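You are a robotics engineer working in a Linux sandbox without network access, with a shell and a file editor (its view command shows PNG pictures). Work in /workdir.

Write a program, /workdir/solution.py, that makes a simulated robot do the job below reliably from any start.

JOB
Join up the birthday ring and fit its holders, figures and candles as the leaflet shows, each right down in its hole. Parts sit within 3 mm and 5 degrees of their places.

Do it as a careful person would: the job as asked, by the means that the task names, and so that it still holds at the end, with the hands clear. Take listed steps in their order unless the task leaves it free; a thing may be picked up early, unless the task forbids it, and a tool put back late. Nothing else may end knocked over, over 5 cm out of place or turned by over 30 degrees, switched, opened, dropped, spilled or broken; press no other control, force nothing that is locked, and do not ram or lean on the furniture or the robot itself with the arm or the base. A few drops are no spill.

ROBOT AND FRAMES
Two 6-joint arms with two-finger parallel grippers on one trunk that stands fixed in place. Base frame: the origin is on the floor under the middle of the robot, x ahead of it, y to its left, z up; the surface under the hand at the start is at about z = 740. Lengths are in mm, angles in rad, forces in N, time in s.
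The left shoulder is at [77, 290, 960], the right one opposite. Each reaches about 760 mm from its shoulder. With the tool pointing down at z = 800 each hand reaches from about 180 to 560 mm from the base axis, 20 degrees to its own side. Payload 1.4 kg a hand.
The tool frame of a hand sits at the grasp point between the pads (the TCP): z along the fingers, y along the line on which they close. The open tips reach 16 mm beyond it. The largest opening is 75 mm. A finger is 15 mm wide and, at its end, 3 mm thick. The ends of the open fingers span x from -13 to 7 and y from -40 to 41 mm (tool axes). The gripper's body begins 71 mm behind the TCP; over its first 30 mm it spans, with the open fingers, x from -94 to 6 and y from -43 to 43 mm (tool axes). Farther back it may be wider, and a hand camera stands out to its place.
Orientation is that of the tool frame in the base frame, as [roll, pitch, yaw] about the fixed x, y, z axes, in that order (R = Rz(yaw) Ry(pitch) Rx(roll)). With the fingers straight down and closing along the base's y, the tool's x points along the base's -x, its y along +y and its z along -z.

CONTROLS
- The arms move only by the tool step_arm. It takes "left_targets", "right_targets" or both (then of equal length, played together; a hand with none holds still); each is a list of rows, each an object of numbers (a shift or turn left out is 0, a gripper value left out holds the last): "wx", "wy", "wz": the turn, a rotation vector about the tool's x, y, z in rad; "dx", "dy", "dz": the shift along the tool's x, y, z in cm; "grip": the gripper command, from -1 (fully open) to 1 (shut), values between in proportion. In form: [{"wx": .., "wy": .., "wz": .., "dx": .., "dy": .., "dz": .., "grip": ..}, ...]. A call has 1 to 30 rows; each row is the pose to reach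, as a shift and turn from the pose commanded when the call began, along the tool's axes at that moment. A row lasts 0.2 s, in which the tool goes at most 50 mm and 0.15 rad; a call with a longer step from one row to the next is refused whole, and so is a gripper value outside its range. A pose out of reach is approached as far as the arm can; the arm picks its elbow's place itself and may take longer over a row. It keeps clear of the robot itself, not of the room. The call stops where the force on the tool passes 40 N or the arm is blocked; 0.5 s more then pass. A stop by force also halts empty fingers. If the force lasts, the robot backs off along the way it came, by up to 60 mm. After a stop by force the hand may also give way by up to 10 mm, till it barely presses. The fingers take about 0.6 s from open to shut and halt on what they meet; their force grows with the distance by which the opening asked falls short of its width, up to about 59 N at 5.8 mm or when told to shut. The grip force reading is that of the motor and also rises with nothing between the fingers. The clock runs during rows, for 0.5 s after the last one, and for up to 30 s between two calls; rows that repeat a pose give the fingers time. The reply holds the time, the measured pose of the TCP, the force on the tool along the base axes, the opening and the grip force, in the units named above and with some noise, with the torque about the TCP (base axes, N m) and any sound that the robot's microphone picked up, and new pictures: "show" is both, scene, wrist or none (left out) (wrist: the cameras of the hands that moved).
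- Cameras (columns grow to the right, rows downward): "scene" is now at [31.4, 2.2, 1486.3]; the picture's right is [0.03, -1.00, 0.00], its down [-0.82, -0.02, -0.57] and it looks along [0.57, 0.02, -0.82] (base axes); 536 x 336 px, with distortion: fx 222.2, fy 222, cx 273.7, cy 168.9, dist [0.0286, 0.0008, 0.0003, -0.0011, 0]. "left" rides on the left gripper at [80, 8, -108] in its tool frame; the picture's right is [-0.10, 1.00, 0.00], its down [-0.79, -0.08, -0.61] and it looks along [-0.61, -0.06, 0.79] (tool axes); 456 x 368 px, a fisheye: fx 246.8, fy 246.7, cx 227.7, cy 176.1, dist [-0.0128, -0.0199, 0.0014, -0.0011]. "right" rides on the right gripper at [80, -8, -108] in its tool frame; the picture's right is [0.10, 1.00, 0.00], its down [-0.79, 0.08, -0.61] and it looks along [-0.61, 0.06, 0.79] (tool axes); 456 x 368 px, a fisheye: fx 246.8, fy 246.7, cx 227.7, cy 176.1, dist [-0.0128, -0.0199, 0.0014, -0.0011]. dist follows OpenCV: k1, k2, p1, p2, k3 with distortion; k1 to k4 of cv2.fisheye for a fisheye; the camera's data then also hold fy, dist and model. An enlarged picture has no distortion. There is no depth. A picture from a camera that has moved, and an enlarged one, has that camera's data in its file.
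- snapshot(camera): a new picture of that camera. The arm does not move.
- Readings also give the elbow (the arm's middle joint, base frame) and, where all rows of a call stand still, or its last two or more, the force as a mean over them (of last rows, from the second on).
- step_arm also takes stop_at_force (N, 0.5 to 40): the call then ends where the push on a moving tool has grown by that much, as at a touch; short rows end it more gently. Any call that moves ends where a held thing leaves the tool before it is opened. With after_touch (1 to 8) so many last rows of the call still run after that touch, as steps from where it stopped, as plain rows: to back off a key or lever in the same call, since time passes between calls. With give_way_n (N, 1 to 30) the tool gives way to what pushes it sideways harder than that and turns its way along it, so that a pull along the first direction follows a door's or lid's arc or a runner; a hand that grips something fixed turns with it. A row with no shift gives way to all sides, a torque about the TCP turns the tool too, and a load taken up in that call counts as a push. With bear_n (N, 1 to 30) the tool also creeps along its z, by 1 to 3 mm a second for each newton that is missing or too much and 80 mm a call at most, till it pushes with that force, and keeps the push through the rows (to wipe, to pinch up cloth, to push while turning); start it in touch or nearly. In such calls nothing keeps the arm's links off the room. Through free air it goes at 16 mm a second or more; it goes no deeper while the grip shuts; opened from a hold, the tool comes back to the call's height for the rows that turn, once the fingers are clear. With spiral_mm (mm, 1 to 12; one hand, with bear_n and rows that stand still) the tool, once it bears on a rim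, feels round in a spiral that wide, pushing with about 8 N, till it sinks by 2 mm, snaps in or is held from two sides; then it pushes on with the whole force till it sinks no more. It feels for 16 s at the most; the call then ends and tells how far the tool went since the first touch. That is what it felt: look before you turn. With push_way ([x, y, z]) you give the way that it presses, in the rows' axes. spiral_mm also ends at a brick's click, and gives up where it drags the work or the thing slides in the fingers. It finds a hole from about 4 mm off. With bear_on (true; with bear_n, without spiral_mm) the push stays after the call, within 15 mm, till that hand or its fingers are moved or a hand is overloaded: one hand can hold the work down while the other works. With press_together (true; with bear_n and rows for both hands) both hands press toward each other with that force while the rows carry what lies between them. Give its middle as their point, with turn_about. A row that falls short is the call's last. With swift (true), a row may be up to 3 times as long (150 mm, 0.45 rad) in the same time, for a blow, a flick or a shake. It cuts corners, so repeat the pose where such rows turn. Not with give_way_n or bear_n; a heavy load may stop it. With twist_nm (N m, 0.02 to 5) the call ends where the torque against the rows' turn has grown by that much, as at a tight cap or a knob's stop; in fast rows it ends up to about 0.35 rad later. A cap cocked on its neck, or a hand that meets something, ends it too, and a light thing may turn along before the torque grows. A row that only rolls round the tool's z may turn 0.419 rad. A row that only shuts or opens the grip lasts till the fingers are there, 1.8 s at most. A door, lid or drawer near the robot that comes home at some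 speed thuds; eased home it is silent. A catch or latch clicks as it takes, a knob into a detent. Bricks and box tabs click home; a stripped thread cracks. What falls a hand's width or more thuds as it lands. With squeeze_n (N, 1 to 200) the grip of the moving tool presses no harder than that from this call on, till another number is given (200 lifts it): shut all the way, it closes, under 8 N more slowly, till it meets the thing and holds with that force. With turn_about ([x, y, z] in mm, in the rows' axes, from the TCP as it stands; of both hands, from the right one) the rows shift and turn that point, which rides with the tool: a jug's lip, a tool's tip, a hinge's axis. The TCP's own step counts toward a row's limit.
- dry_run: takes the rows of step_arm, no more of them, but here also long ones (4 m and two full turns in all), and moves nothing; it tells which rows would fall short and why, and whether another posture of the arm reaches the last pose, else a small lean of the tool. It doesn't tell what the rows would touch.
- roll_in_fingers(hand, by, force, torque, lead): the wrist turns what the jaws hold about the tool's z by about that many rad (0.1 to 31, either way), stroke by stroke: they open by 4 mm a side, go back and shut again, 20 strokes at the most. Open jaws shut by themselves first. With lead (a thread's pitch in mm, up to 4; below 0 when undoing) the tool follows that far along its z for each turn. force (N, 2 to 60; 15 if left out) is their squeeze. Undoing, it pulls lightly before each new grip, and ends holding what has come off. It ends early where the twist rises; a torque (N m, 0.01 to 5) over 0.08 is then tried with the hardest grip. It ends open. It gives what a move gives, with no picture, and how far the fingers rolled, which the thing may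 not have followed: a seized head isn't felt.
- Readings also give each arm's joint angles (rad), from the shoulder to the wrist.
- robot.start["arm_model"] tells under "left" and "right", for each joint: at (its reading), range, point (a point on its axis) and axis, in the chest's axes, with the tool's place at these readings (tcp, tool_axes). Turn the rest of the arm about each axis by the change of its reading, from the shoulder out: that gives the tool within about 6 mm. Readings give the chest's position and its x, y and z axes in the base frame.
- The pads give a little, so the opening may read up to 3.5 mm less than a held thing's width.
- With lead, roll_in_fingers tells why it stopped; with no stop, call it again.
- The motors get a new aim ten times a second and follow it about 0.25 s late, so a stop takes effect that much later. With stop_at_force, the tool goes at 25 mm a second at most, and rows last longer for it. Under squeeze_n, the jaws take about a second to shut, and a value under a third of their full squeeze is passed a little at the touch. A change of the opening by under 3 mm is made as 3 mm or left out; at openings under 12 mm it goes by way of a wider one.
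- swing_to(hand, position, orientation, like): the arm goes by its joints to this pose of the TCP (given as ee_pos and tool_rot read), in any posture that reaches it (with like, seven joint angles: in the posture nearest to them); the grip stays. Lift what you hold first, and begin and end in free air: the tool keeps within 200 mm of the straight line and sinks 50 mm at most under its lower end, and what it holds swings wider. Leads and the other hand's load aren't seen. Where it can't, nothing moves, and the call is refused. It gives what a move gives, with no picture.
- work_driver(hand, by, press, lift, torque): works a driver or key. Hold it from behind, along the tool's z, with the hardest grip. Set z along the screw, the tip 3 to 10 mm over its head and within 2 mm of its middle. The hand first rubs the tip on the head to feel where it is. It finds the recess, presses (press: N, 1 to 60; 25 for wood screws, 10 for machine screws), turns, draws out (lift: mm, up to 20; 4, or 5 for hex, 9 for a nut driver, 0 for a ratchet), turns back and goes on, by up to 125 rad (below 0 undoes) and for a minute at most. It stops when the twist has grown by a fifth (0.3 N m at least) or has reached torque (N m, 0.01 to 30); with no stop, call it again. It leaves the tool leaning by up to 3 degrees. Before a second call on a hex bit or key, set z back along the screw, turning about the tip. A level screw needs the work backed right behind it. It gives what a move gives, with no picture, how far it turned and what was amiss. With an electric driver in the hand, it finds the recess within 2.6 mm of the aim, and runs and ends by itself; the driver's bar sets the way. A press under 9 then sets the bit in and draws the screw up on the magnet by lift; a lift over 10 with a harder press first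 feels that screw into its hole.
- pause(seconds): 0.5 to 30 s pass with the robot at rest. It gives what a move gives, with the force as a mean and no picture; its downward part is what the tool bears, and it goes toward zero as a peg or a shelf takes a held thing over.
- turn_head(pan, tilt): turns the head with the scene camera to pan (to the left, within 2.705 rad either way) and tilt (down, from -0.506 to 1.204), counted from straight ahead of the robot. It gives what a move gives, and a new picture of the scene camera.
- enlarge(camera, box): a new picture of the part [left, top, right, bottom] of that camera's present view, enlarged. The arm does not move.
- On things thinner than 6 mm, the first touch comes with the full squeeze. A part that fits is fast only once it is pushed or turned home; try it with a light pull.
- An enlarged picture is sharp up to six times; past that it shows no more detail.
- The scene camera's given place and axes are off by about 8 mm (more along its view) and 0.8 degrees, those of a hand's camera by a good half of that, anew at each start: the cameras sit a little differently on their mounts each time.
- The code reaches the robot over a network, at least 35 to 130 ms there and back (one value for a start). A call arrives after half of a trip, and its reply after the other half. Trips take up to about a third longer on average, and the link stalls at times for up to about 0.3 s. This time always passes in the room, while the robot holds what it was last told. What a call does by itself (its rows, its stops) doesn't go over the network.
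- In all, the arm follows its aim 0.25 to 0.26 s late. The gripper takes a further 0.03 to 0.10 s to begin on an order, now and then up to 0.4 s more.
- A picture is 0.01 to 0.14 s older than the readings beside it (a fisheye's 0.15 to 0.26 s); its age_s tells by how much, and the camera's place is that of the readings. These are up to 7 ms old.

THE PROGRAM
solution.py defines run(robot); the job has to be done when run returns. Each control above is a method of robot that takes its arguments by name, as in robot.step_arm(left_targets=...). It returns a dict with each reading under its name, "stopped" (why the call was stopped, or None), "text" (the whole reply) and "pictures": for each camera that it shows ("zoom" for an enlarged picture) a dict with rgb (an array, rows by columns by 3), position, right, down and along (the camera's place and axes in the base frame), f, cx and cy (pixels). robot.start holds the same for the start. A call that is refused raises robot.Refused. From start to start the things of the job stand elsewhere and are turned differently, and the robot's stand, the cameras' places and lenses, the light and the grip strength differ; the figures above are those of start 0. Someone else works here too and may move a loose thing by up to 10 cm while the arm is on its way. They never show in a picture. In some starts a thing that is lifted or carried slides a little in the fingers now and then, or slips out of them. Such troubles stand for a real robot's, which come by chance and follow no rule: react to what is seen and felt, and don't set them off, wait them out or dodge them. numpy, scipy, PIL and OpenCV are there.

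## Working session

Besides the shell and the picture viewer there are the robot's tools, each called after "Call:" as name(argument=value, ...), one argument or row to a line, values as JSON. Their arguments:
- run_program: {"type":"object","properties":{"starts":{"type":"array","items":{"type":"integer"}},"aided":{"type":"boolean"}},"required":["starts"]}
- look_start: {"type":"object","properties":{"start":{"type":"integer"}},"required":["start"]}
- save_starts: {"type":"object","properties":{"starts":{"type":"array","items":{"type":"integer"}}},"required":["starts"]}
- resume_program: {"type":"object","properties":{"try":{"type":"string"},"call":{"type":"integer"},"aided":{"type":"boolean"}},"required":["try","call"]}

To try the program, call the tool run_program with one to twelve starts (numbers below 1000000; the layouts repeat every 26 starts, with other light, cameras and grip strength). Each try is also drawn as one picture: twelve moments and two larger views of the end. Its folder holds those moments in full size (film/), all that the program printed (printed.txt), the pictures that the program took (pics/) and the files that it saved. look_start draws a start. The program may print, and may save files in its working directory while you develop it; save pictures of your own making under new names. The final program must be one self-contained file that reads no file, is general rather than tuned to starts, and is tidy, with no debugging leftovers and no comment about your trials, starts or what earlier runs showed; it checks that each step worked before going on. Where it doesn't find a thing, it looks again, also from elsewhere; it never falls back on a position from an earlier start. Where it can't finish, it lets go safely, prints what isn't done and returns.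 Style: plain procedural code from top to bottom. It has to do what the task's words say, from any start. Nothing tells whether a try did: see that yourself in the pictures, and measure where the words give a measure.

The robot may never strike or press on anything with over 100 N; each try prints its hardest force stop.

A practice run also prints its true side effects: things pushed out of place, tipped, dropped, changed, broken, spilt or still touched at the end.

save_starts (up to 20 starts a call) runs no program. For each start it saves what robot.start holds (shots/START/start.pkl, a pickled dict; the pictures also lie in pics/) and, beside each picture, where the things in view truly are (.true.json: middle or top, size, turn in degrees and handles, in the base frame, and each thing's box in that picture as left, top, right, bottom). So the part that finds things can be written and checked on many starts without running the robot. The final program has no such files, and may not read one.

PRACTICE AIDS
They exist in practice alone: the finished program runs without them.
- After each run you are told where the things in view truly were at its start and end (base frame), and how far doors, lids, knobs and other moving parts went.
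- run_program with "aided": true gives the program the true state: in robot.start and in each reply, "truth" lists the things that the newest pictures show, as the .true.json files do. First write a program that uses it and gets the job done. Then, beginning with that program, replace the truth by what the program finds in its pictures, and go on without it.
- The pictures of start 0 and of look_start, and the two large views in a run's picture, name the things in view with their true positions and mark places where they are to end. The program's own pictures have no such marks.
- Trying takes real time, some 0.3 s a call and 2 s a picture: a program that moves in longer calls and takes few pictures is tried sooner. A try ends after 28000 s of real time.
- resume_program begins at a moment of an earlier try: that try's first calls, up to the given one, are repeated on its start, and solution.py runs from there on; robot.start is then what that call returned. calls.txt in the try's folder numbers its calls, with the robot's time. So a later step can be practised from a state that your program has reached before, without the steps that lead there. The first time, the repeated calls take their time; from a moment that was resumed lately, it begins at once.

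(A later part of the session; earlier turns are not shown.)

```bash
cd /workdir; cat src/p2_survey.py
```

```text
# ---------------------------------------------------------------- finding things
# A thing is a dict: kind, pose, and the pose's covariance as "error".

# Least and greatest hue, least saturation, and least brightness relative to the picture's median.
TINTS = {"blue": (180, 235, 0.2, 0.6), "orange": (24, 66, 0.2, 1.15), "pink": (280, 368, 0.05, 1.15),
         "toadstool": (345, 371, 0.4, 0.4), "fir": (90, 160, 0.25, 0.2), "pear": (40, 66, 0.45, 0.6),
         "candle": (28, 64, 0.2, 0.6), "holder": (27, 72, 0.22, 0.4), "board": (4, 27, 0.24, 0.4)}
# The heights between which a turned part shows its tint.
TINTED = {"toadstool": (39, 56), "fir": (21, 60), "pear": (16, 50), "candle": (24, 74), "holder": (0, 25)}
# Heights at which a part's lowest point can come to rest.
LEVELS = np.r_[TABLE_Z, BOARD_Z + np.array([0, 8, 11.7, 15.6, 18, 20])]
# The share of a thing's edges that has to show.
GOOD_MATCH = 0.55
# Tilts at which a turned part is also sought: cocked in a hole, or leaning on something.
LEANING_TILTS = [22, 45]


def tint_mask(view, kind):
    if "hsv" not in view:
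        view["hsv"] = cv2.cvtColor(np.maximum(view["image"], 0), cv2.COLOR_RGB2HSV)
        view["hsv"][..., 2] /= np.median(view["hsv"][..., 2][view["hsv"][..., 2] > 1])
    hue, saturation, value = np.moveaxis(view["hsv"], -1, 0)
    low, high, pale, dark = TINTS[kind]
    mask = ((hue - low) % 360 < high - low) & (saturation > pale) & (value > dark)
    if kind == "pink":
        mask |= (saturation < 0.13) & (value > 1.35)
    return mask.astype(np.float32)


def tint_spots(kind):
    if kind in TINTED:
        skin, (low, high) = SHAPES[kind]["skin"], TINTED[kind]
        return skin[(skin[:, 2] >= low) & (skin[:, 2] <= high)][::5] * (0.8, 0.8, 1)
    return np.vstack([np.c_[arc((0, 0), radius, -55, 55, 10), np.full(10, RING_HEIGHT)] for radius in (73, 107)])


def quality(view, mask, kind, pose, found, others):
    """How well edges and tint bear out a fitted pose, from 0 to 1."""
    spots = apply(pose, tint_spots(kind))
    spots = spots[unhidden(spots, view["pose"][:3, 3], others) & in_picture(view, project(view, spots))]
    if len(spots) < 3:
        return 0.0
    return found * min(1.0, 0.4 + sample(mask, project(view, spots)[None]).mean())


def silhouette(view, kind, pose):
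    return cv2.convexHull(project(view, apply(pose, SHAPES[kind]["skin"])).astype(np.float32))[:, 0]


def surroundings(view, mask, kind, pose, known):
    """The shares of the bare ground just around a part's image that have its tint, and that have not."""
    line, way = along_loop(silhouette(view, kind, pose), 3)
    pixels = line + way[:, ::-1] * (1, -1) * 3 * pixels_per_mm(view, pose[:3, 3])
    bare = unhidden(on_level(view, pixels, BOARD_Z + 1), view["pose"][:3, 3], known) & in_picture(view, pixels)
    tinted = sample(mask, pixels[None])[0] > 0.5
    return np.mean(bare & tinted), np.mean(bare & ~tinted)


def on_board(points):
    """Points in the board's frame, and their distance from its rim (below 0 inside)."""
    local = apply(inverse(state["board"]), points)
    return local, (np.abs(local[..., :2]) - state["board size"] / 2).max(-1)


def ground_gap(points):
    """Signed distance of points from the table and the board."""
    points = np.asarray(points, float)
    return np.minimum(points[..., 2] - TABLE_Z, np.maximum(on_board(points)[1], points[..., 2] - BOARD_Z))


def room_gap(points):
    """Distance of points from the table, the board, the leaflet and the bench on the right."""
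    local = on_board(points)[0]
    depth, length = state["board size"] / 2
    low, high = state["leaflet"]
    leaflet = np.maximum(0.87 * (depth + 20 - local[:, 0]) + 0.5 * local[:, 2],
                         np.maximum(low - local[:, 1], local[:, 1] - high))
    bench = np.maximum(local[:, 1] + length + 205, local[:, 2] - 230)
    return np.min([ground_gap(points), leaflet, bench], axis=0)


def thing_gap(points, things):
    """Signed distance of points from the nearest of the things; far things are left out."""
    gap = np.full(len(points), 50.0)
    for thing in things:
        near = np.linalg.norm(points - middle(thing["kind"], thing["pose"]), axis=1) < SHAPES[thing["kind"]]["reach"] + 25
        if near.any():
            gap[near] = np.minimum(gap[near], distance(thing["kind"], thing["pose"], points[near]))
    return gap


def skin_of(thing):
    return apply(thing["pose"], SHAPES[thing["kind"]]["skin"])


def settled(view, kind, pose, others):
    """Slides a pose along the line of sight to the lowest level at which it is clear of all else."""
    eye, centre = view["pose"][:3, 3], middle(kind, pose)
    for level in LEVELS:
        moved = shift(*(eye - centre) * (level - lowest(kind, pose)) / (eye[2] - centre[2])) @ pose
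        skin = apply(moved, SHAPES[kind]["skin"])
        if min(ground_gap(skin).min(), thing_gap(skin, others).min()) > -2.2:
            return moved
    return None


def search_spots(view, mask, kind, known):
    """Points that cover the tinted patches near the board which no small known part explains."""
    shape = SHAPES[kind]
    scale = view["f"] / (view["pose"][2, 3] - BOARD_Z)
    cell = int(scale * (12 if kind in PROFILES else 24))
    share = cv2.blur(mask, (cell // 2, cell // 2))[::cell // 2, ::cell // 2]
    v, u = np.nonzero(share > 0.5)
    pixels = np.c_[u, v][np.argsort(-share[v, u], kind="stable")] * (cell // 2)
    points = on_level(view, pixels, BOARD_Z + (15 if kind in PROFILES else shape["height"]))
    local, outside = on_board(points)
    wanted = (outside < 200) & (local[:, 0] < state["board size"][0] / 2 + shape["reach"])
    wanted &= local[:, 0] > -state["board size"][0] / 2 - 50
    small = [dict(thing, halo=2.5) for thing in known if thing["kind"] in PROFILES]
    pixels = pixels[wanted][unhidden(points[wanted], view["pose"][:3, 3], small)]
    spots = []
    for pixel in pixels:
        if all(np.abs(pixel - spot).max() > cell for spot in spots):
            spots.append(pixel)
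    return spots, 1.3 * cell


def credit(view, mask, kind, pose, found, known):
    """How much speaks for a part that a search has come upon. Places that proved wrong count less."""
    score = quality(view, mask, kind, pose, found, known)
    score -= 0.08 * min(sum(np.linalg.norm(middle(kind, pose) - place) < 15 for place in state["doubts"]), 2)
    if kind in PIECES:
        return score - 0.1
    skin = apply(pose, SHAPES[kind]["skin"])
    if min(room_gap(skin).min(), thing_gap(skin, known).min()) < -6:
        return 0.0
    shown = len(outline(view, kind, pose, known)[0]) / max(len(outline(view, kind, pose)[0]), 1)
    tinted, plain = surroundings(view, mask, kind, pose, known)
    return score * min(0.3 + shown, 1) * (1 - tinted) + 0.15 * plain


def search(view, kind, tilts, known):
    """Seeks a kind anywhere in the view, resting at one of the tilts. Gives (credit, pose), best first."""
    shape = SHAPES[kind]
    mask = tint_mask(view, kind)
    spots, reach = search_spots(view, mask, kind, known)
    if kind in PROFILES and any(tilts):
        view = dict(view, image=np.dstack([view["image"], 120 * cv2.GaussianBlur(mask, (0, 0), 1)]), maps={})
    turns = np.arange(0, 360, min(420 / shape["reach"], 15))
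    attitudes = [resting_pose(kind, (0, 0, BOARD_Z), tilt, yaw) for tilt in tilts
                 for yaw in ([0] if kind in PROFILES and tilt % 180 == 0 else turns)]
    hits = []
    for spot in spots:
        tried = []
        for attitude in attitudes:
            anchor = apply(attitude, tint_spots(kind).mean(0))
            pose = shift(*on_level(view, spot, anchor[2]) - anchor) @ attitude
            if kind in PROFILES:
                points, ways = outline(view, kind, pose, spacing=2.0)
            else:
                points, ways = flat_edges(kind, apply(inverse(pose), view["pose"][:3, 3]), 8.0)
            if len(points) > 12:
                tint = mask, project(view, apply(pose, tint_spots(kind)))
                tried += [(score, offset, pose) for score, offset
                          in best_shifts(view, *edge_pixels(view, pose, points, ways), reach, 1, tint)]
        hits += sorted(tried, key=lambda hit: -hit[0])[:3 if kind in PIECES else 5]
    results = []
    for _, offset, pose in sorted(hits, key=lambda hit: -hit[0])[:12 + 5 * COUNTS[kind]]:
        error = spread(*((8, 6, 8, 12) if kind in PIECES else (1, 3, 8, 1) if lean(pose) < 1 else (8, 12, 8, 1)))
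        pose = shifted_in_view(view, middle(kind, pose), pose, offset, spread(1, 1, 1, 0.01))
        if kind in PROFILES:
            pose = settled(view, kind, pose, [thing for thing in known if thing["kind"] not in PROFILES])
        if pose is not None:
            pose, _, found = refine(view, kind, pose, pose, error, known, 5)
            if kind in PIECES and 0.4 < found < 0.9:
                pose, _, found = refine(view, kind, pose, pose, error, known, 8)
            results.append((credit(view, mask, kind, pose, found, known), pose))
    return sorted((result for result in results if result[0] > GOOD_MATCH), key=lambda result: -result[0])


def lies_flat(kind, pose, slack=4.0):
    return kind in PIECES and lean(pose) < 3 and abs(middle(kind, pose)[2] - BOARD_Z - RING_HEIGHT / 2) < slack


def laid_flat(kind, pose):
    return resting_pose(kind, (*middle(kind, pose)[:2], BOARD_Z), 0, bearing(pose[:3, 0]))


def stands(kind, pose):
    return kind in PROFILES and lean(pose) < 8


def stood_up(kind, pose):
    return shift(*middle(kind, pose) - SHAPES[kind]["centre"]) @ turn("z", bearing(pose[:3, 0]))


def sighted(view, kind, pose):
    """A thing as one view places it: less sure along the line of sight than across it."""
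    sight = middle(kind, pose) - view["pose"][:3, 3]
    ray = unit(sight)
    if lies_flat(kind, pose, 2 + np.linalg.norm(sight) / 120):
        pose = shift(*ray * (BOARD_Z + RING_HEIGHT / 2 - middle(kind, pose)[2]) / ray[2]) @ pose
        return {"kind": kind, "pose": laid_flat(kind, pose), "error": spread(0.05, 0.4, 1, 0.1)}
    if stands(kind, pose):
        pose, error = stood_up(kind, pose), spread(0.1, 8, 1, 0.5)
    else:
        error = spread(8, 8, 1, 1) if kind in PROFILES else spread(1.5, 1, 1, 1)
    error[3:, 3:] += 4 * np.outer(ray, ray)
    return {"kind": kind, "pose": pose, "error": error}


def of_kind(kind, things=None):
    return [thing for thing in (state["things"] if things is None else things) if thing["kind"] == kind]


def is_new(view, kind, pose, things):
    """Whether a pose is not just another sight of one of the things."""
    own = silhouette(view, kind, pose)
    shared = [cv2.intersectConvexConvex(own, silhouette(view, kind, thing["pose"]))[0] for thing in of_kind(kind, things)]
    return max(shared, default=0) < 0.4 * cv2.contourArea(own)


def confirm(view, kind, pose, others):
    """The thing, if the view shows one at about that pose."""
    error = spread(3, 2, 4, 3) if kind in PIECES else spread(1 if stands(kind, pose) else 6, 6, 3, 0.5)
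    fitted, _, found = refine(view, kind, pose, pose, error, others, 4)
    if found < 0.75 or kind in PIECES:
        fitted, _, found = measure(view, kind, pose, error, others, 5)
    if quality(view, tint_mask(view, kind), kind, fitted, found, others) < GOOD_MATCH - 0.05:
        return None
    return sighted(view, kind, fitted)


def turn_right_way(view, thing, others):
    """A lying candle looks much the same both ways round; this keeps the way that fits the view better."""
    if thing["kind"] == "candle" and lean(thing["pose"]) > 30:
        poses = thing["pose"], thing["pose"] @ shift(0, 0, 81) @ turn("x", 180)
        found = [measure(view, "candle", pose, spread(6, 6, 5, 3), others, 12)[2] for pose in poses]
        thing["pose"] = poses[int(found[1] > found[0] + 0.02)]


def sightings(view, kind, things):
    """Yields the parts that a search finds beside the things: those that plainly stand, then the best of the rest."""
    results = search(view, kind, [0], things)
    for score, pose in results:
        if score > 0.85 and is_new(view, kind, pose, things):
            yield sighted(view, kind, pose)
    if kind in PROFILES:
        results = search(view, kind, [0], things) + search(view, kind, RESTING_TILTS[kind][1:], things)
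        results += [(score - 0.1, pose) for score, pose in search(view, kind, LEANING_TILTS, things)]
    for score, pose in sorted(results, key=lambda result: -result[0]):
        if score > GOOD_MATCH and is_new(view, kind, pose, things):
            thing = sighted(view, kind, pose)
            turn_right_way(view, thing, things)
            yield thing


def seats(kind, things=None):
    """Where the leaflet puts parts of this kind, given where the parts that take them are."""
    if kind in PIECES:
        return [blue["pose"] @ turn("z", 120 * PIECES.index(kind)) for blue in of_kind("blue", things)]
    if kind == "candle":
        holders = [holder for holder in of_kind("holder", things) if is_seated(holder, things)]
        return [holder["pose"] @ shift(0, 0, 25 - DEPTHS[kind]) for holder in holders]
    depth = shift(RING_RADIUS, 0, RING_HEIGHT - DEPTHS[kind])
    return [piece["pose"] @ turn("z", angle) @ depth for name in PIECES for piece in of_kind(name, things)
            for angle in ((-40, 40) if kind == "holder" else (0,) * (FIGURE_OF[name] == kind))]


def joint_errors(pose, other, ends=(-60, 60)):
    """How far a piece's knob and socket lie from where they would lie at the other pose."""
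    points = [apply(turn("z", end), (RING_RADIUS, 10.45, RING_HEIGHT / 2)) for end in ends]
    return apply(pose, points) - apply(other, points)


def sits_at(kind, pose, seat):
    if kind in PIECES:
        errors = joint_errors(pose, seat)
        return np.linalg.norm(errors[:, :2], axis=1).max() < 12 and np.abs(errors[:, 2]).max() < 5
    error = pose[:3, 3] - seat[:3, 3]
    return np.hypot(error[0], error[1]) < 4 and abs(error[2]) < 5 and lean(inverse(seat) @ pose) < 9


def is_seated(thing, things=None):
    return any(sits_at(thing["kind"], thing["pose"], seat) for seat in seats(thing["kind"], things))


def centre_in_seat(thing, things=None):
    for seat in seats(thing["kind"], things):
        if sits_at(thing["kind"], thing["pose"], seat):
            thing["pose"] = seat


def move_together(things, change):
    for thing in things:
        thing["pose"] = change @ thing["pose"]


def rack_holes(kind, things):
    """The poses in which a part of this kind stands in its rack."""
    return [rack["pose"] @ shift(0, y, 0) for rack in of_kind(RACK_OF.get(kind), things) for y in RACKS[rack["kind"]]]


def place_in_rack(view, thing, others):
    """Measures a part anew if it stands in its rack or lies on one."""
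    racks = [other for other in others if other["kind"] in RACKS]
    foot = thing["pose"][:3, 3]
    ray = unit(view["pose"][:3, 3] - foot)
    for hole in rack_holes(thing["kind"], racks):
        if np.linalg.norm(np.cross(hole[:3, 3] - foot, ray)) < 14 and lean(thing["pose"]) < 12:
            thing.update(confirm(view, thing["kind"], hole, others) or {"pose": hole})
    if thing_gap(skin_of(thing), racks).min() < -4:
        pose = settled(view, thing["kind"], thing["pose"], racks)
        thing["pose"] = thing["pose"] if pose is None else pose


def find_rack(view, kind, things):
    """A rack, sought under the parts that may stand in it. Gives a list that holds it, or an empty one."""
    feet = [thing["pose"][:2, 3] for thing in things if RACK_OF.get(thing["kind"]) == kind and lean(thing["pose"]) < 12]
    poses = [frame(state["board"][:3, :3], (*foot, BOARD_Z)) @ shift(0, -y, 0) for foot in feet for y in RACKS[kind]]
    fits = [measure(view, kind, pose, spread(0.1, 2, 4, 0.1), things, 6) for pose in poses]
    pose, _, found = max(fits, key=lambda fit: fit[2], default=(None, None, 0))
    return [sighted(view, kind, pose)] if found > GOOD_MATCH else []


def take_stock(view, expected):
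    """All things that the view shows: first those in their seats, where they were and in the racks, then the rest."""
    things = [thing for thing in expected if thing["kind"] in RACKS]
    joined = [thing for thing in expected if thing["kind"] in COUNTS and is_seated(thing, expected)]
    for rank, (kind, count) in enumerate(COUNTS.items()):
        later = [thing for thing in expected if thing["kind"] in list(COUNTS)[rank + 1:]]
        former = [thing["pose"] for thing in of_kind(kind, expected)]
        for pose in seats(kind, things + later) + former + rack_holes(kind, things):
            if len(of_kind(kind, things)) < count and is_new(view, kind, pose, things):
                thing = confirm(view, kind, pose, things + later)
                things += [thing] if thing and is_new(view, kind, thing["pose"], things) else []
        for thing in islice(sightings(view, kind, things), count - len(of_kind(kind, things))):
            things.append(thing)
        if kind == "blue" and of_kind(kind, things) and of_kind(kind, expected):
            move_together(joined, of_kind(kind, things)[0]["pose"] @ inverse(of_kind(kind, expected)[0]["pose"]))
        for thing in of_kind(kind, things) if kind in PROFILES else []:
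            centre_in_seat(thing, things)
    for kind in RACKS:
        things += [] if of_kind(kind, things) else find_rack(view, kind, things)
    for thing in things:
        if thing["kind"] in PROFILES:
            place_in_rack(view, thing, [other for other in things if other is not thing])
    for thing in things:
        thing["amiss"] = any(old.get("amiss") and not is_new(view, thing["kind"], thing["pose"], [old]) for old in expected)
    return things


def find_board(view):
    """Sets the board's pose and size, and the stretch behind it where the leaflet stands."""
    grid = np.stack(np.meshgrid(np.arange(100, 800, 2.0), np.arange(-450, 900, 2.0), [BOARD_Z]), -1)[:, :, 0]
    brown = (sample(tint_mask(view, "board"), project(view, grid)) > 0.5).astype(np.uint8)
    brown = cv2.morphologyEx(brown, cv2.MORPH_OPEN, np.ones((11, 11)))
    rims = cv2.findContours(brown, cv2.RETR_EXTERNAL, cv2.CHAIN_APPROX_SIMPLE)[0]
    if not rims:
        return False
    rim = max(rims, key=cv2.contourArea)[:, 0]
    centre, size, angle = cv2.minAreaRect(grid[rim[:, 1], rim[:, 0], :2].astype(np.float32))
    state["board"] = shift(*centre, BOARD_Z) @ turn("z", (angle + 45) % 90 - 45)
    state["board size"] = np.sort(size) + 2.0
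    behind = np.stack(np.meshgrid(state["board size"][0] / 2 + np.arange(30, 90, 2.0), np.arange(-500, 500, 5.0), [0]),
                      -1)[:, :, 0]
    hsv = sample(view["hsv"], project(view, apply(state["board"], behind)))
    white = behind[((hsv[..., 1] < 0.2) & (hsv[..., 2] > 1.3)).mean(1) > 0.3, 0, 1]
    state["leaflet"] = (white.min() - 10, white.max() + 10) if len(white) else (-500, 500)
    return True


def head_correction(view, pieces):
    """The correction of the head camera's pose that lays the pieces flat on the board."""
    sights = []
    for piece in pieces:
        pose = refine(view, piece["kind"], piece["pose"], piece["pose"], spread(10, 5, 30, 30))[0]
        sights.append(inverse(view["pose"]) @ pose @ shift(74, 0, 0))

    def errors(step):
        poses = [nudge(view["pose"], step) @ sight for sight in sights]
        flat = np.array([np.r_[pose[:2, 2] / 0.005, (pose[2, 3] - BOARD_Z) / 0.7] for pose in poses])
        return np.r_[step / np.r_[[0.014] * 3, 8, 8, 10], (flat / (1 + (flat ** 2).sum(1)[:, None] / soft) ** 0.4).ravel()]

    step = np.zeros(6)
    for soft in (3000, 100, 9):
        step = least_squares(errors, step, x_scale=[0.01] * 3 + [5] * 3).x
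    return nudge(view["pose"], step) @ inverse(view["pose"])
```

```bash
cd /workdir; cat src/p4_plan.py
```

```text
# ---------------------------------------------------------------- planning
# A hold is a dict: "grip" (the tool's pose in the part's frame), "width" (what the fingers close on),
# "opening" (before and after) and "cost". Lower costs are better; what can't be done costs inf.

# For each turned part: height of the grip, how far the fingertips go past it, width there, cost.
GRIP_PLACES = {"holder": [(22.5, 5.2, 18.4, 0), (5, 4, 15.2, 6)],
               "toadstool": [(40.5, 9, 39, 0), (40.5, 4, 39, 5), (6, 4, 15.2, 8)],
               "fir": [(38.5, 6.5, 30, 0), (54.5, 6.5, 22, 1.5), (6, 4, 15.2, 8)],
               "pear": [(27, 8, 37, 0), (27, 4, 37, 5), (6, 4, 15.2, 8)],
               "candle": [(58, 14, 12, 0), (40, 12, 12, 1.5), (45, 3.5, 12, 3), (65, 3.5, 12, 4), (28, 3.5, 12, 5)]}
# How much wider the fingers open, and at what cost. Over a holder they stay inside its flange's rim.
GRIP_ROOMS = {**dict.fromkeys(COUNTS, [(24, 0), (14, 1.5), (7, 6)]), "holder": [(9, 0), (5, 6)]}
CAMERA_PLACE = (80, 0, -108)
# How far a part is pushed when it can't be gripped where it lies.
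STROKE = 40.0


def make_holds(kind):
    if kind in PIECES:
        places = [(turn("z", angle) @ shift(RING_RADIUS, 0, 12) @ turn("z", way), 7, 47, (angle / 30) ** 2)
                  for angle in range(-45, 46, 15) for way in (-90, 90)]
        tilts = range(-30, 46, 5)
    else:
        places = [(shift(0, 0, height), *rest) for height, *rest in GRIP_PLACES[kind]]
        tilts = [*range(-65, 66, 5), *range(-180, -70, 15), *range(75, 180, 15)]
    holds = []
    for place, depth, width, cost in places:
        for tilt in tilts:
            slant = np.radians(np.clip(np.degrees(np.arcsin(np.sin(np.radians(tilt)))), -45, 45))
            pad = 3.5 * np.sin(slant), 0, 15.7 - (depth - 5 * abs(np.sin(slant))) / np.cos(slant)
            grip = place @ pointing(0, tilt) @ inverse(shift(*pad))
            if distance(kind, np.eye(4), apply(grip, finger_skin(width))).min() > -1:
                holds += [{"grip": grip, "width": width, "opening": min(width + room, 75), "cost": cost + tight}
                          for room, tight in GRIP_ROOMS[kind]
                          if distance(kind, np.eye(4), apply(grip, np.vstack([finger_skin(width + room), BODY_SKIN]))).min() > 1.5]
    return holds


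HOLDS = {kind: make_holds(kind) for kind in (*PIECES, *PROFILES)}


def spun(pose, side):
    """A turned part's pose, spun about its axis so that its y is nearest to side."""
    x = unit(np.cross(side, pose[:3, 2]))
    return frame(np.c_[x, np.cross(pose[:3, 2], x), pose[:3, 2]], pose[:3, 3])


def stances(kind, pose):
    """The poses that mean the same for this part and let the fingers close level, or on a candle nearly so."""
    if kind in PIECES:
        return pose[None]
    if 15 < lean(pose) < 165:
        rolls = (0, 180, -22, 22, 158, 202) if kind == "candle" else (0, 180)
        return np.array([spun(pose, np.cross((0, 0, 1), pose[:3, 2])) @ turn("z", roll) for roll in rolls])
    return np.array([spun(pose, turn("z", heading)[:3, 1]) for heading in range(0, 360, 12)])


def tilt_of(tools):
    return np.degrees(np.arctan2(-tools[..., 2, 0], -tools[..., 2, 2]))


def clear_of_trunk(tools):
    """Whether the robot lets its gripper come so near to its trunk; the poses are as it reads them."""
    camera, back = tools @ (87, 0, -118, 1), tools @ (-94, 0, -85, 1)
    return (camera[..., 0] > np.where(camera[..., 2] < 890, 197, 150)) & (back[..., 0] > 227)


def strain(hand, tools):
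    """The cost of tool poses for the joints and the camera's angle of view, and for being like one that failed."""
    fit = state[hand]["fit"]
    cost = 0
    for height, weight in ((45, 0.3), (0, 1.0)):
        angles = joint_angles(hand, shift(*-fit[10:]) @ raised(tools, height)) - bending(hand, (0, 35, 100, 25, 0, 0), fit)
        room = np.minimum(angles - JOINT_LIMITS[0], JOINT_LIMITS[1] - angles).min(-1)
        room = np.minimum(room, (angles[..., 2] - 29) / 2)
        cost = cost + weight * np.where(room > 2.5, (np.maximum(18 - room, 0) / 9) ** 2, np.inf)
    tilt = tilt_of(tools)
    cost = cost + ((tilt - 8) / 28) ** 2 + (angles[..., 4] / 50) ** 2 + (angles[..., 5] / 110) ** 2
    for failed in state["failed tools"]:
        cost = cost + 3 * (np.abs((tools - failed) / (0.25, 0.25, 0.25, 50)).max((-1, -2)) < 1)
    near = joint_angles(hand, shift(330, 60 * SIDES[hand], 790) @ pointing(0, 0))
    as_read = joint_frames(hand, near)[-1] @ inverse(fitted_tool(hand, near, fit)) @ tools
    return np.where((np.abs(tilt) < 70) & clear_of_trunk(as_read), cost, np.inf)


def awkwardness(kind, grip):
    """The cost of fitting a short part with the hand tipped far, where it sees and presses badly."""
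    tilt = tilt_of(grip)
    return (max(abs(tilt - 3) - 30, 0) / 3) ** 2 if kind in PROFILES and kind != "candle" else 0


def clearance(tool, opening, things):
    """The gripper's distance from all else; its body counts as 5 mm larger than it is."""
    fingers = finger_skin(opening)
    points = apply(tool, np.vstack([fingers, BODY_SKIN]))
    extra = np.clip(-np.r_[fingers[:, 2], BODY_SKIN[:, 2]] / 12, 0, 5)
    gap = (room_gap(points) - extra).min()
    return gap if gap < 0 else min(gap, (thing_gap(points, things) - extra).min())


def crowding(kind, pose, tool, opening, others):
    """The cost of what stands near the gripper, or between its camera and the part."""
    gap = clearance(tool, opening, others)
    if gap > 1.5:
        gap = min(gap, clearance(raised(tool, 20), opening, others))
    if gap <= 1.5:
        return np.inf
    spots = apply(pose, SHAPES[kind]["skin"][::len(SHAPES[kind]["skin"]) // 12])
    seen = unhidden(spots + (0, 0, 12), apply(raised(tool, 15), CAMERA_PLACE), others).mean()
    return (max(8 - gap, 0) / 3.5) ** 2 + 8 * (1 - seen) ** 2 + 20 * (seen < 0.3)


def best_tool(hand, kind, poses, hold, others, limit=np.inf):
    """The cheapest way to have the part in that hold at one of the poses. Gives cost, tool pose, part pose."""
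    tools = poses @ hold["grip"]
    costs = strain(hand, tools)
    best = limit, None, None
    for i in np.argsort(costs):
        if costs[i] >= best[0] - 0.2:
            break
        cost = costs[i] + crowding(kind, poses[i], tools[i], hold["opening"], others)
        if cost < best[0]:
            best = cost, tools[i], poses[i]
    return best if best[1] is not None else (np.inf, None, None)


def others_than(*things):
    return [other for other in state["things"] if not any(other is thing for thing in things)]


def plan_move(thing, goals, others, rest=False, limit=np.inf):
    """The cheapest hand and hold that take a thing to one of the goals (seats, or else resting places), or None."""
    kind, holds = thing["kind"], HOLDS[thing["kind"]]
    grips = np.array([hold["grip"] for hold in holds])
    starts, ends = stances(kind, thing["pose"]), np.vstack([stances(kind, goal) for goal in goals])
    options = []
    for hand in SIDES:
        pick, put = (strain(hand, poses[:, None] @ grips).min(0) for poses in (starts, ends))
        for i, hold in enumerate(holds):
            extra = hold["cost"] + 0.5 * (hand != state["busy hand"]) + (0 if rest else awkwardness(kind, hold["grip"]))
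            options.append((pick[i] + put[i] + extra, put[i], extra, hand, hold))
    plan = None
    for hope, least_put, extra, hand, hold in sorted(options, key=lambda option: option[0]):
        if hope >= limit - 0.3:
            break
        pick, tool, _ = best_tool(hand, kind, starts, hold, others, limit - extra - least_put)
        if tool is not None:
            put, _, goal = best_tool(hand, kind, ends, hold, others, limit - extra - pick)
            if goal is not None:
                limit = pick + put + extra
                plan = {"cost": limit, "thing": thing, "hand": hand, "hold": hold, "tool": tool, "goal": goal,
                        "rest": rest}
    return plan


def ring_room(pose):
    """Points that cover the ring whose blue piece has that pose."""
    return apply(pose, np.vstack([np.c_[arc((0, 0), radius, 0, 355, 72), np.full(72, 8)] for radius in (66, 90, 113)]))


def ring_fits(pose, things, margin):
    points = ring_room(pose)
    return on_board(points)[1].max() < 8 - margin and thing_gap(points, things).min() > 3 + margin


def blue_goals(blue):
    """Poses for the blue piece that leave room for the ring, nearest to the board's free middle first."""
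    small = [thing for thing in others_than(blue) if thing["kind"] not in PIECES]
    racks = [thing for thing in small if thing["kind"] in RACKS]
    yaw = bearing(state["board"][:3, 0])
    grid = sorted(((x, y) for x in range(-30, 31, 15) for y in range(-100, 201, 15)), key=lambda at: np.hypot(at[0] + 15, at[1]))
    for things in (small, racks):
        poses = [shift(*apply(state["board"], (x, y, 0))) @ turn("z", yaw + angle) for x, y in grid for angle in (0, -30, 30)]
        poses = [pose for pose in poses if ring_fits(pose, things, 20) and not in_the_way("blue", pose, others_than(blue))]
        if poses:
            return poses[:9]
    return []


def in_the_way(kind, goal, things):
    """Those of the things that are loose and lie where a part is to go."""
    return [thing for thing in things if thing["kind"] not in RACKS and thing is not state["held"]
            and distance(kind, goal, skin_of(thing)).min() < 6 and not is_done(thing)]


def lying_poses(kind, point, tilt):
    """The poses in which a part rests on the board, at a point and a tilt."""
    yaws = [0] if kind in PROFILES and tilt % 180 == 0 else range(0, 360, 30)
    return [resting_pose(kind, (*point[:2], BOARD_Z), tilt, yaw) for yaw in yaws]


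def resting_places(thing, tilt):
    """Free places on the board outside the ring; for each a list of poses in which the thing can lie there."""
    kind, others = thing["kind"], others_than(thing)
    depth, length = state["board size"] / 2
    points = apply(state["board"], [(x, y, 8) for x in np.arange(30 - depth, depth - 29, 20)
                                    for y in np.arange(30 - length, length - 29, 20)])
    ring = np.vstack([ring_room(blue["pose"]) for blue in of_kind("blue", others)] + [np.zeros((1, 3))])
    ring_gap = np.linalg.norm(points[:, None] - ring, axis=2).min(1)
    free = np.min([thing_gap(points, others), ring_gap, 10 - on_board(points)[1]], axis=0)
    wish = (380, 440) if kind in PIECES else (340, 20)
    costs = np.linalg.norm(points[:, :2] - wish, axis=1) / 100 + np.maximum(45 - free, 0) / 6
    places, taken = [], []
    for point in points[np.argsort(costs)]:
        if len(places) < 6 and all(np.linalg.norm(point - other) > 45 for other in taken):
            poses = [pose for pose in lying_poses(kind, point, tilt)
                     if on_board(middle(kind, pose))[1] < -SHAPES[kind]["reach"] / 2
                     and thing_gap(apply(pose, SHAPES[kind]["skin"]), others).min() > 15
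                     and distance(kind, pose, ring).min() > 15]
            if poses:
                taken.append(point)
                places.append(poses)
    return places


def onward_cost(kind, pose, goals, others):
    """The cost of going on from a resting place: straight to a goal, or else by lying more upright first."""
    part = {"kind": kind, "pose": pose}
    plan = plan_move(part, goals, others) if goals else {"cost": 0}
    if plan:
        return plan["cost"]
    steeper = [rest for tilt in RESTING_TILTS.get(kind, []) if tilt < lean(pose) - 20
               for rest in lying_poses(kind, middle(kind, pose), tilt)]
    plan = steeper and plan_move(part, steeper, others, rest=True)
    return 30 + plan["cost"] if plan else np.inf


def plan_detour(thing, goals):
    """A move to a resting place from which the thing gets on, or where at least it lies more upright or freer."""
    kind, others = thing["kind"], others_than(thing)
    room = thing_gap(skin_of(thing), others).min()
    for tilt in RESTING_TILTS.get(kind, [0]):
        plans = []
        for poses in resting_places(thing, tilt):
            for pose in poses:
                first = plan_move(thing, [pose], others, rest=True)
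                onward = onward_cost(kind, pose, goals, others) if first else np.inf
                freer = room < 25 < thing_gap(apply(pose, SHAPES[kind]["skin"]), others).min()
                if first and (onward < np.inf or tilt < lean(thing["pose"]) - 20 or freer):
                    plans.append(dict(first, cost=first["cost"] + min(onward, 80) + 3))
            if any(plan["cost"] < 15 for plan in plans):
                break
        if plans:
            return min(plans, key=lambda plan: plan["cost"])
    return None


def strokes(thing):
    """Level strokes of a fingertip that take a part into the open: (cost, where the tip starts, stroke)."""
    others, skin, centre = others_than(thing), skin_of(thing), middle(thing["kind"], thing["pose"])
    found = []
    for way in (turn("z", angle)[:3, 0] for angle in range(0, 360, 15)):
        gaps = [min(thing_gap(skin + length * way, others).min(), room_gap(skin + length * way + (0, 0, 5)).min() * 50)
                for length in np.linspace(0, STROKE, 5)]
        if min(gaps) < min(gaps[0], 0) - 2:
            continue
        cost = -min(gaps[-1], 25) / 2 + np.linalg.norm(centre + STROKE * way - state["board"][:3, 3]) / 25
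        for share in (0.2, 0.45, 0.7):
            height = skin[:, 2].min() + max(share * np.ptp(skin[:, 2]), 3)
            tips = np.r_[centre[:2], height] - np.outer(np.arange(0, 60, 2), way)
            inside = np.flatnonzero(thing_gap(tips, [thing]) < 1)
            for tip in tips[inside[-1] + 2:][:5:2] if len(inside) else []:
                if thing_gap(tip[None], others)[0] > 4:
                    found.append((cost + 4 * share, tip, tips[inside[-1]] - tip + STROKE * way))
    return sorted(found, key=lambda option: option[0])


def plan_rake(thing):
    """The best stroke with shut fingers for a part that can't be gripped where it lies, or None."""
    others = others_than(thing)
    attitudes = np.array([pointing(heading, tilt) @ shift(0, 0, -15.7)
                          for heading in range(0, 360, 15) for tilt in (-15, 0, 15, 30, 45)])
    plan, limit = None, np.inf
    for cost, tip, stroke in strokes(thing):
        tools = shift(*tip) @ attitudes
        for hand in SIDES:
            costs = cost + (strain(hand, tools) + strain(hand, shift(*stroke) @ tools)) / 3
            for i in (i for i in np.argsort(costs) if costs[i] < limit - 0.5):
                if clearance(tools[i], 0, state["things"]) > 1 and all(
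                        clearance(shift(*share * stroke) @ tools[i], 0, others) > 1 for share in (1, 0.66, 0.33)):
                    limit = costs[i]
                    plan = {"cost": limit, "thing": thing, "hand": hand, "tool": tools[i], "stroke": stroke}
    return plan


def chord_error(orange, blue):
    """How much too long the gap is that the pink piece has to span."""
    knob, socket = (apply(turn("z", end), (RING_RADIUS, 10.45, 0)) for end in (60, -60))
    return np.linalg.norm(apply(orange, knob) - apply(blue, socket)) - np.linalg.norm(knob - socket)


def is_done(thing):
    """Whether a part is where the leaflet wants it."""
    kind, pose = thing["kind"], thing["pose"]
    if thing is state["held"] or kind in RACKS or thing.get("amiss"):
        return False
    if kind == "blue":
        racks = [rack for rack in state["things"] if rack["kind"] in RACKS]
        return lies_flat(kind, pose) and (any(map(is_seated, of_kind("orange"))) or ring_fits(pose, racks, 0))
    if kind not in PIECES:
        return is_seated(thing)
    if not is_seated(thing) or not is_done(of_kind("blue")[0]):
        return False
    blue = of_kind("blue")[0]["pose"]
    joint = joint_errors(pose, seats(kind)[0], (-60,) if kind == "orange" else (60,))
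    closed = kind == "pink" or abs(chord_error(pose, blue)) < 1.8 or any(is_done(pink) for pink in of_kind("pink"))
    return np.linalg.norm(joint) < 5 and closed


def open_seats(kind):
    """The empty seats for a kind, those that are hardest to reach first."""
    filled = [thing["pose"] for thing in of_kind(kind) if is_done(thing)]
    empty = [seat for seat in seats(kind) if not any(sits_at(kind, pose, seat) for pose in filled)]
    return sorted(empty, key=lambda seat: -np.linalg.norm(seat[:2, 3] - (60, -150)))


def missing_steps():
    """The kinds that are not all in place, in the leaflet's order."""
    return [kind for kind in (*PIECES, "holder", *FIGURE_OF.values(), "candle")
            if sum(is_done(thing) for thing in of_kind(kind)) < COUNTS[kind]]


def plan_fitting(things, goals):
    """The best move that brings one of the things to one of the goals, or on its way there; or None."""
    plan = None
    for thing in things:
        plan = plan_move(thing, goals, others_than(thing), limit=plan["cost"] if plan else np.inf) or plan
    if plan is None or plan["cost"] > (12 if plan["thing"]["kind"] in FIGURE_OF.values() else 20):
        detours = [plan_detour(thing, goals) for thing in things]
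        plan = min(filter(None, [plan, *detours]), key=lambda plan: plan["cost"], default=None)
    return plan


def plan_step(kind):
    """The next move that brings a part of this kind to its place, or None. What lies by the ring goes first."""
    loose = [thing for thing in of_kind(kind) if not is_done(thing)]
    if not loose:
        return None
    centre = of_kind("blue")[0]["pose"][:3, 3]
    fallen = [thing for thing in loose if np.linalg.norm(middle(kind, thing["pose"]) - centre) < 140]
    targets = [blue_goals(loose[0])] if kind == "blue" else [[seat] for seat in open_seats(kind)]
    for choice in ([fallen, loose] if 0 < len(fallen) < len(loose) else [loose]):
        for goals in filter(None, targets):
            obstacles = in_the_way(kind, goals[0], state["things"])
            strangers = [other for other in obstacles if other["kind"] != kind]
            if strangers:
                return plan_detour(strangers[0], []) or plan_rake(strangers[0])
            plan = plan_fitting(obstacles or choice, goals)
            if plan:
                return plan
    return next(filter(None, map(plan_rake, loose)), None) if kind in PROFILES else None
```

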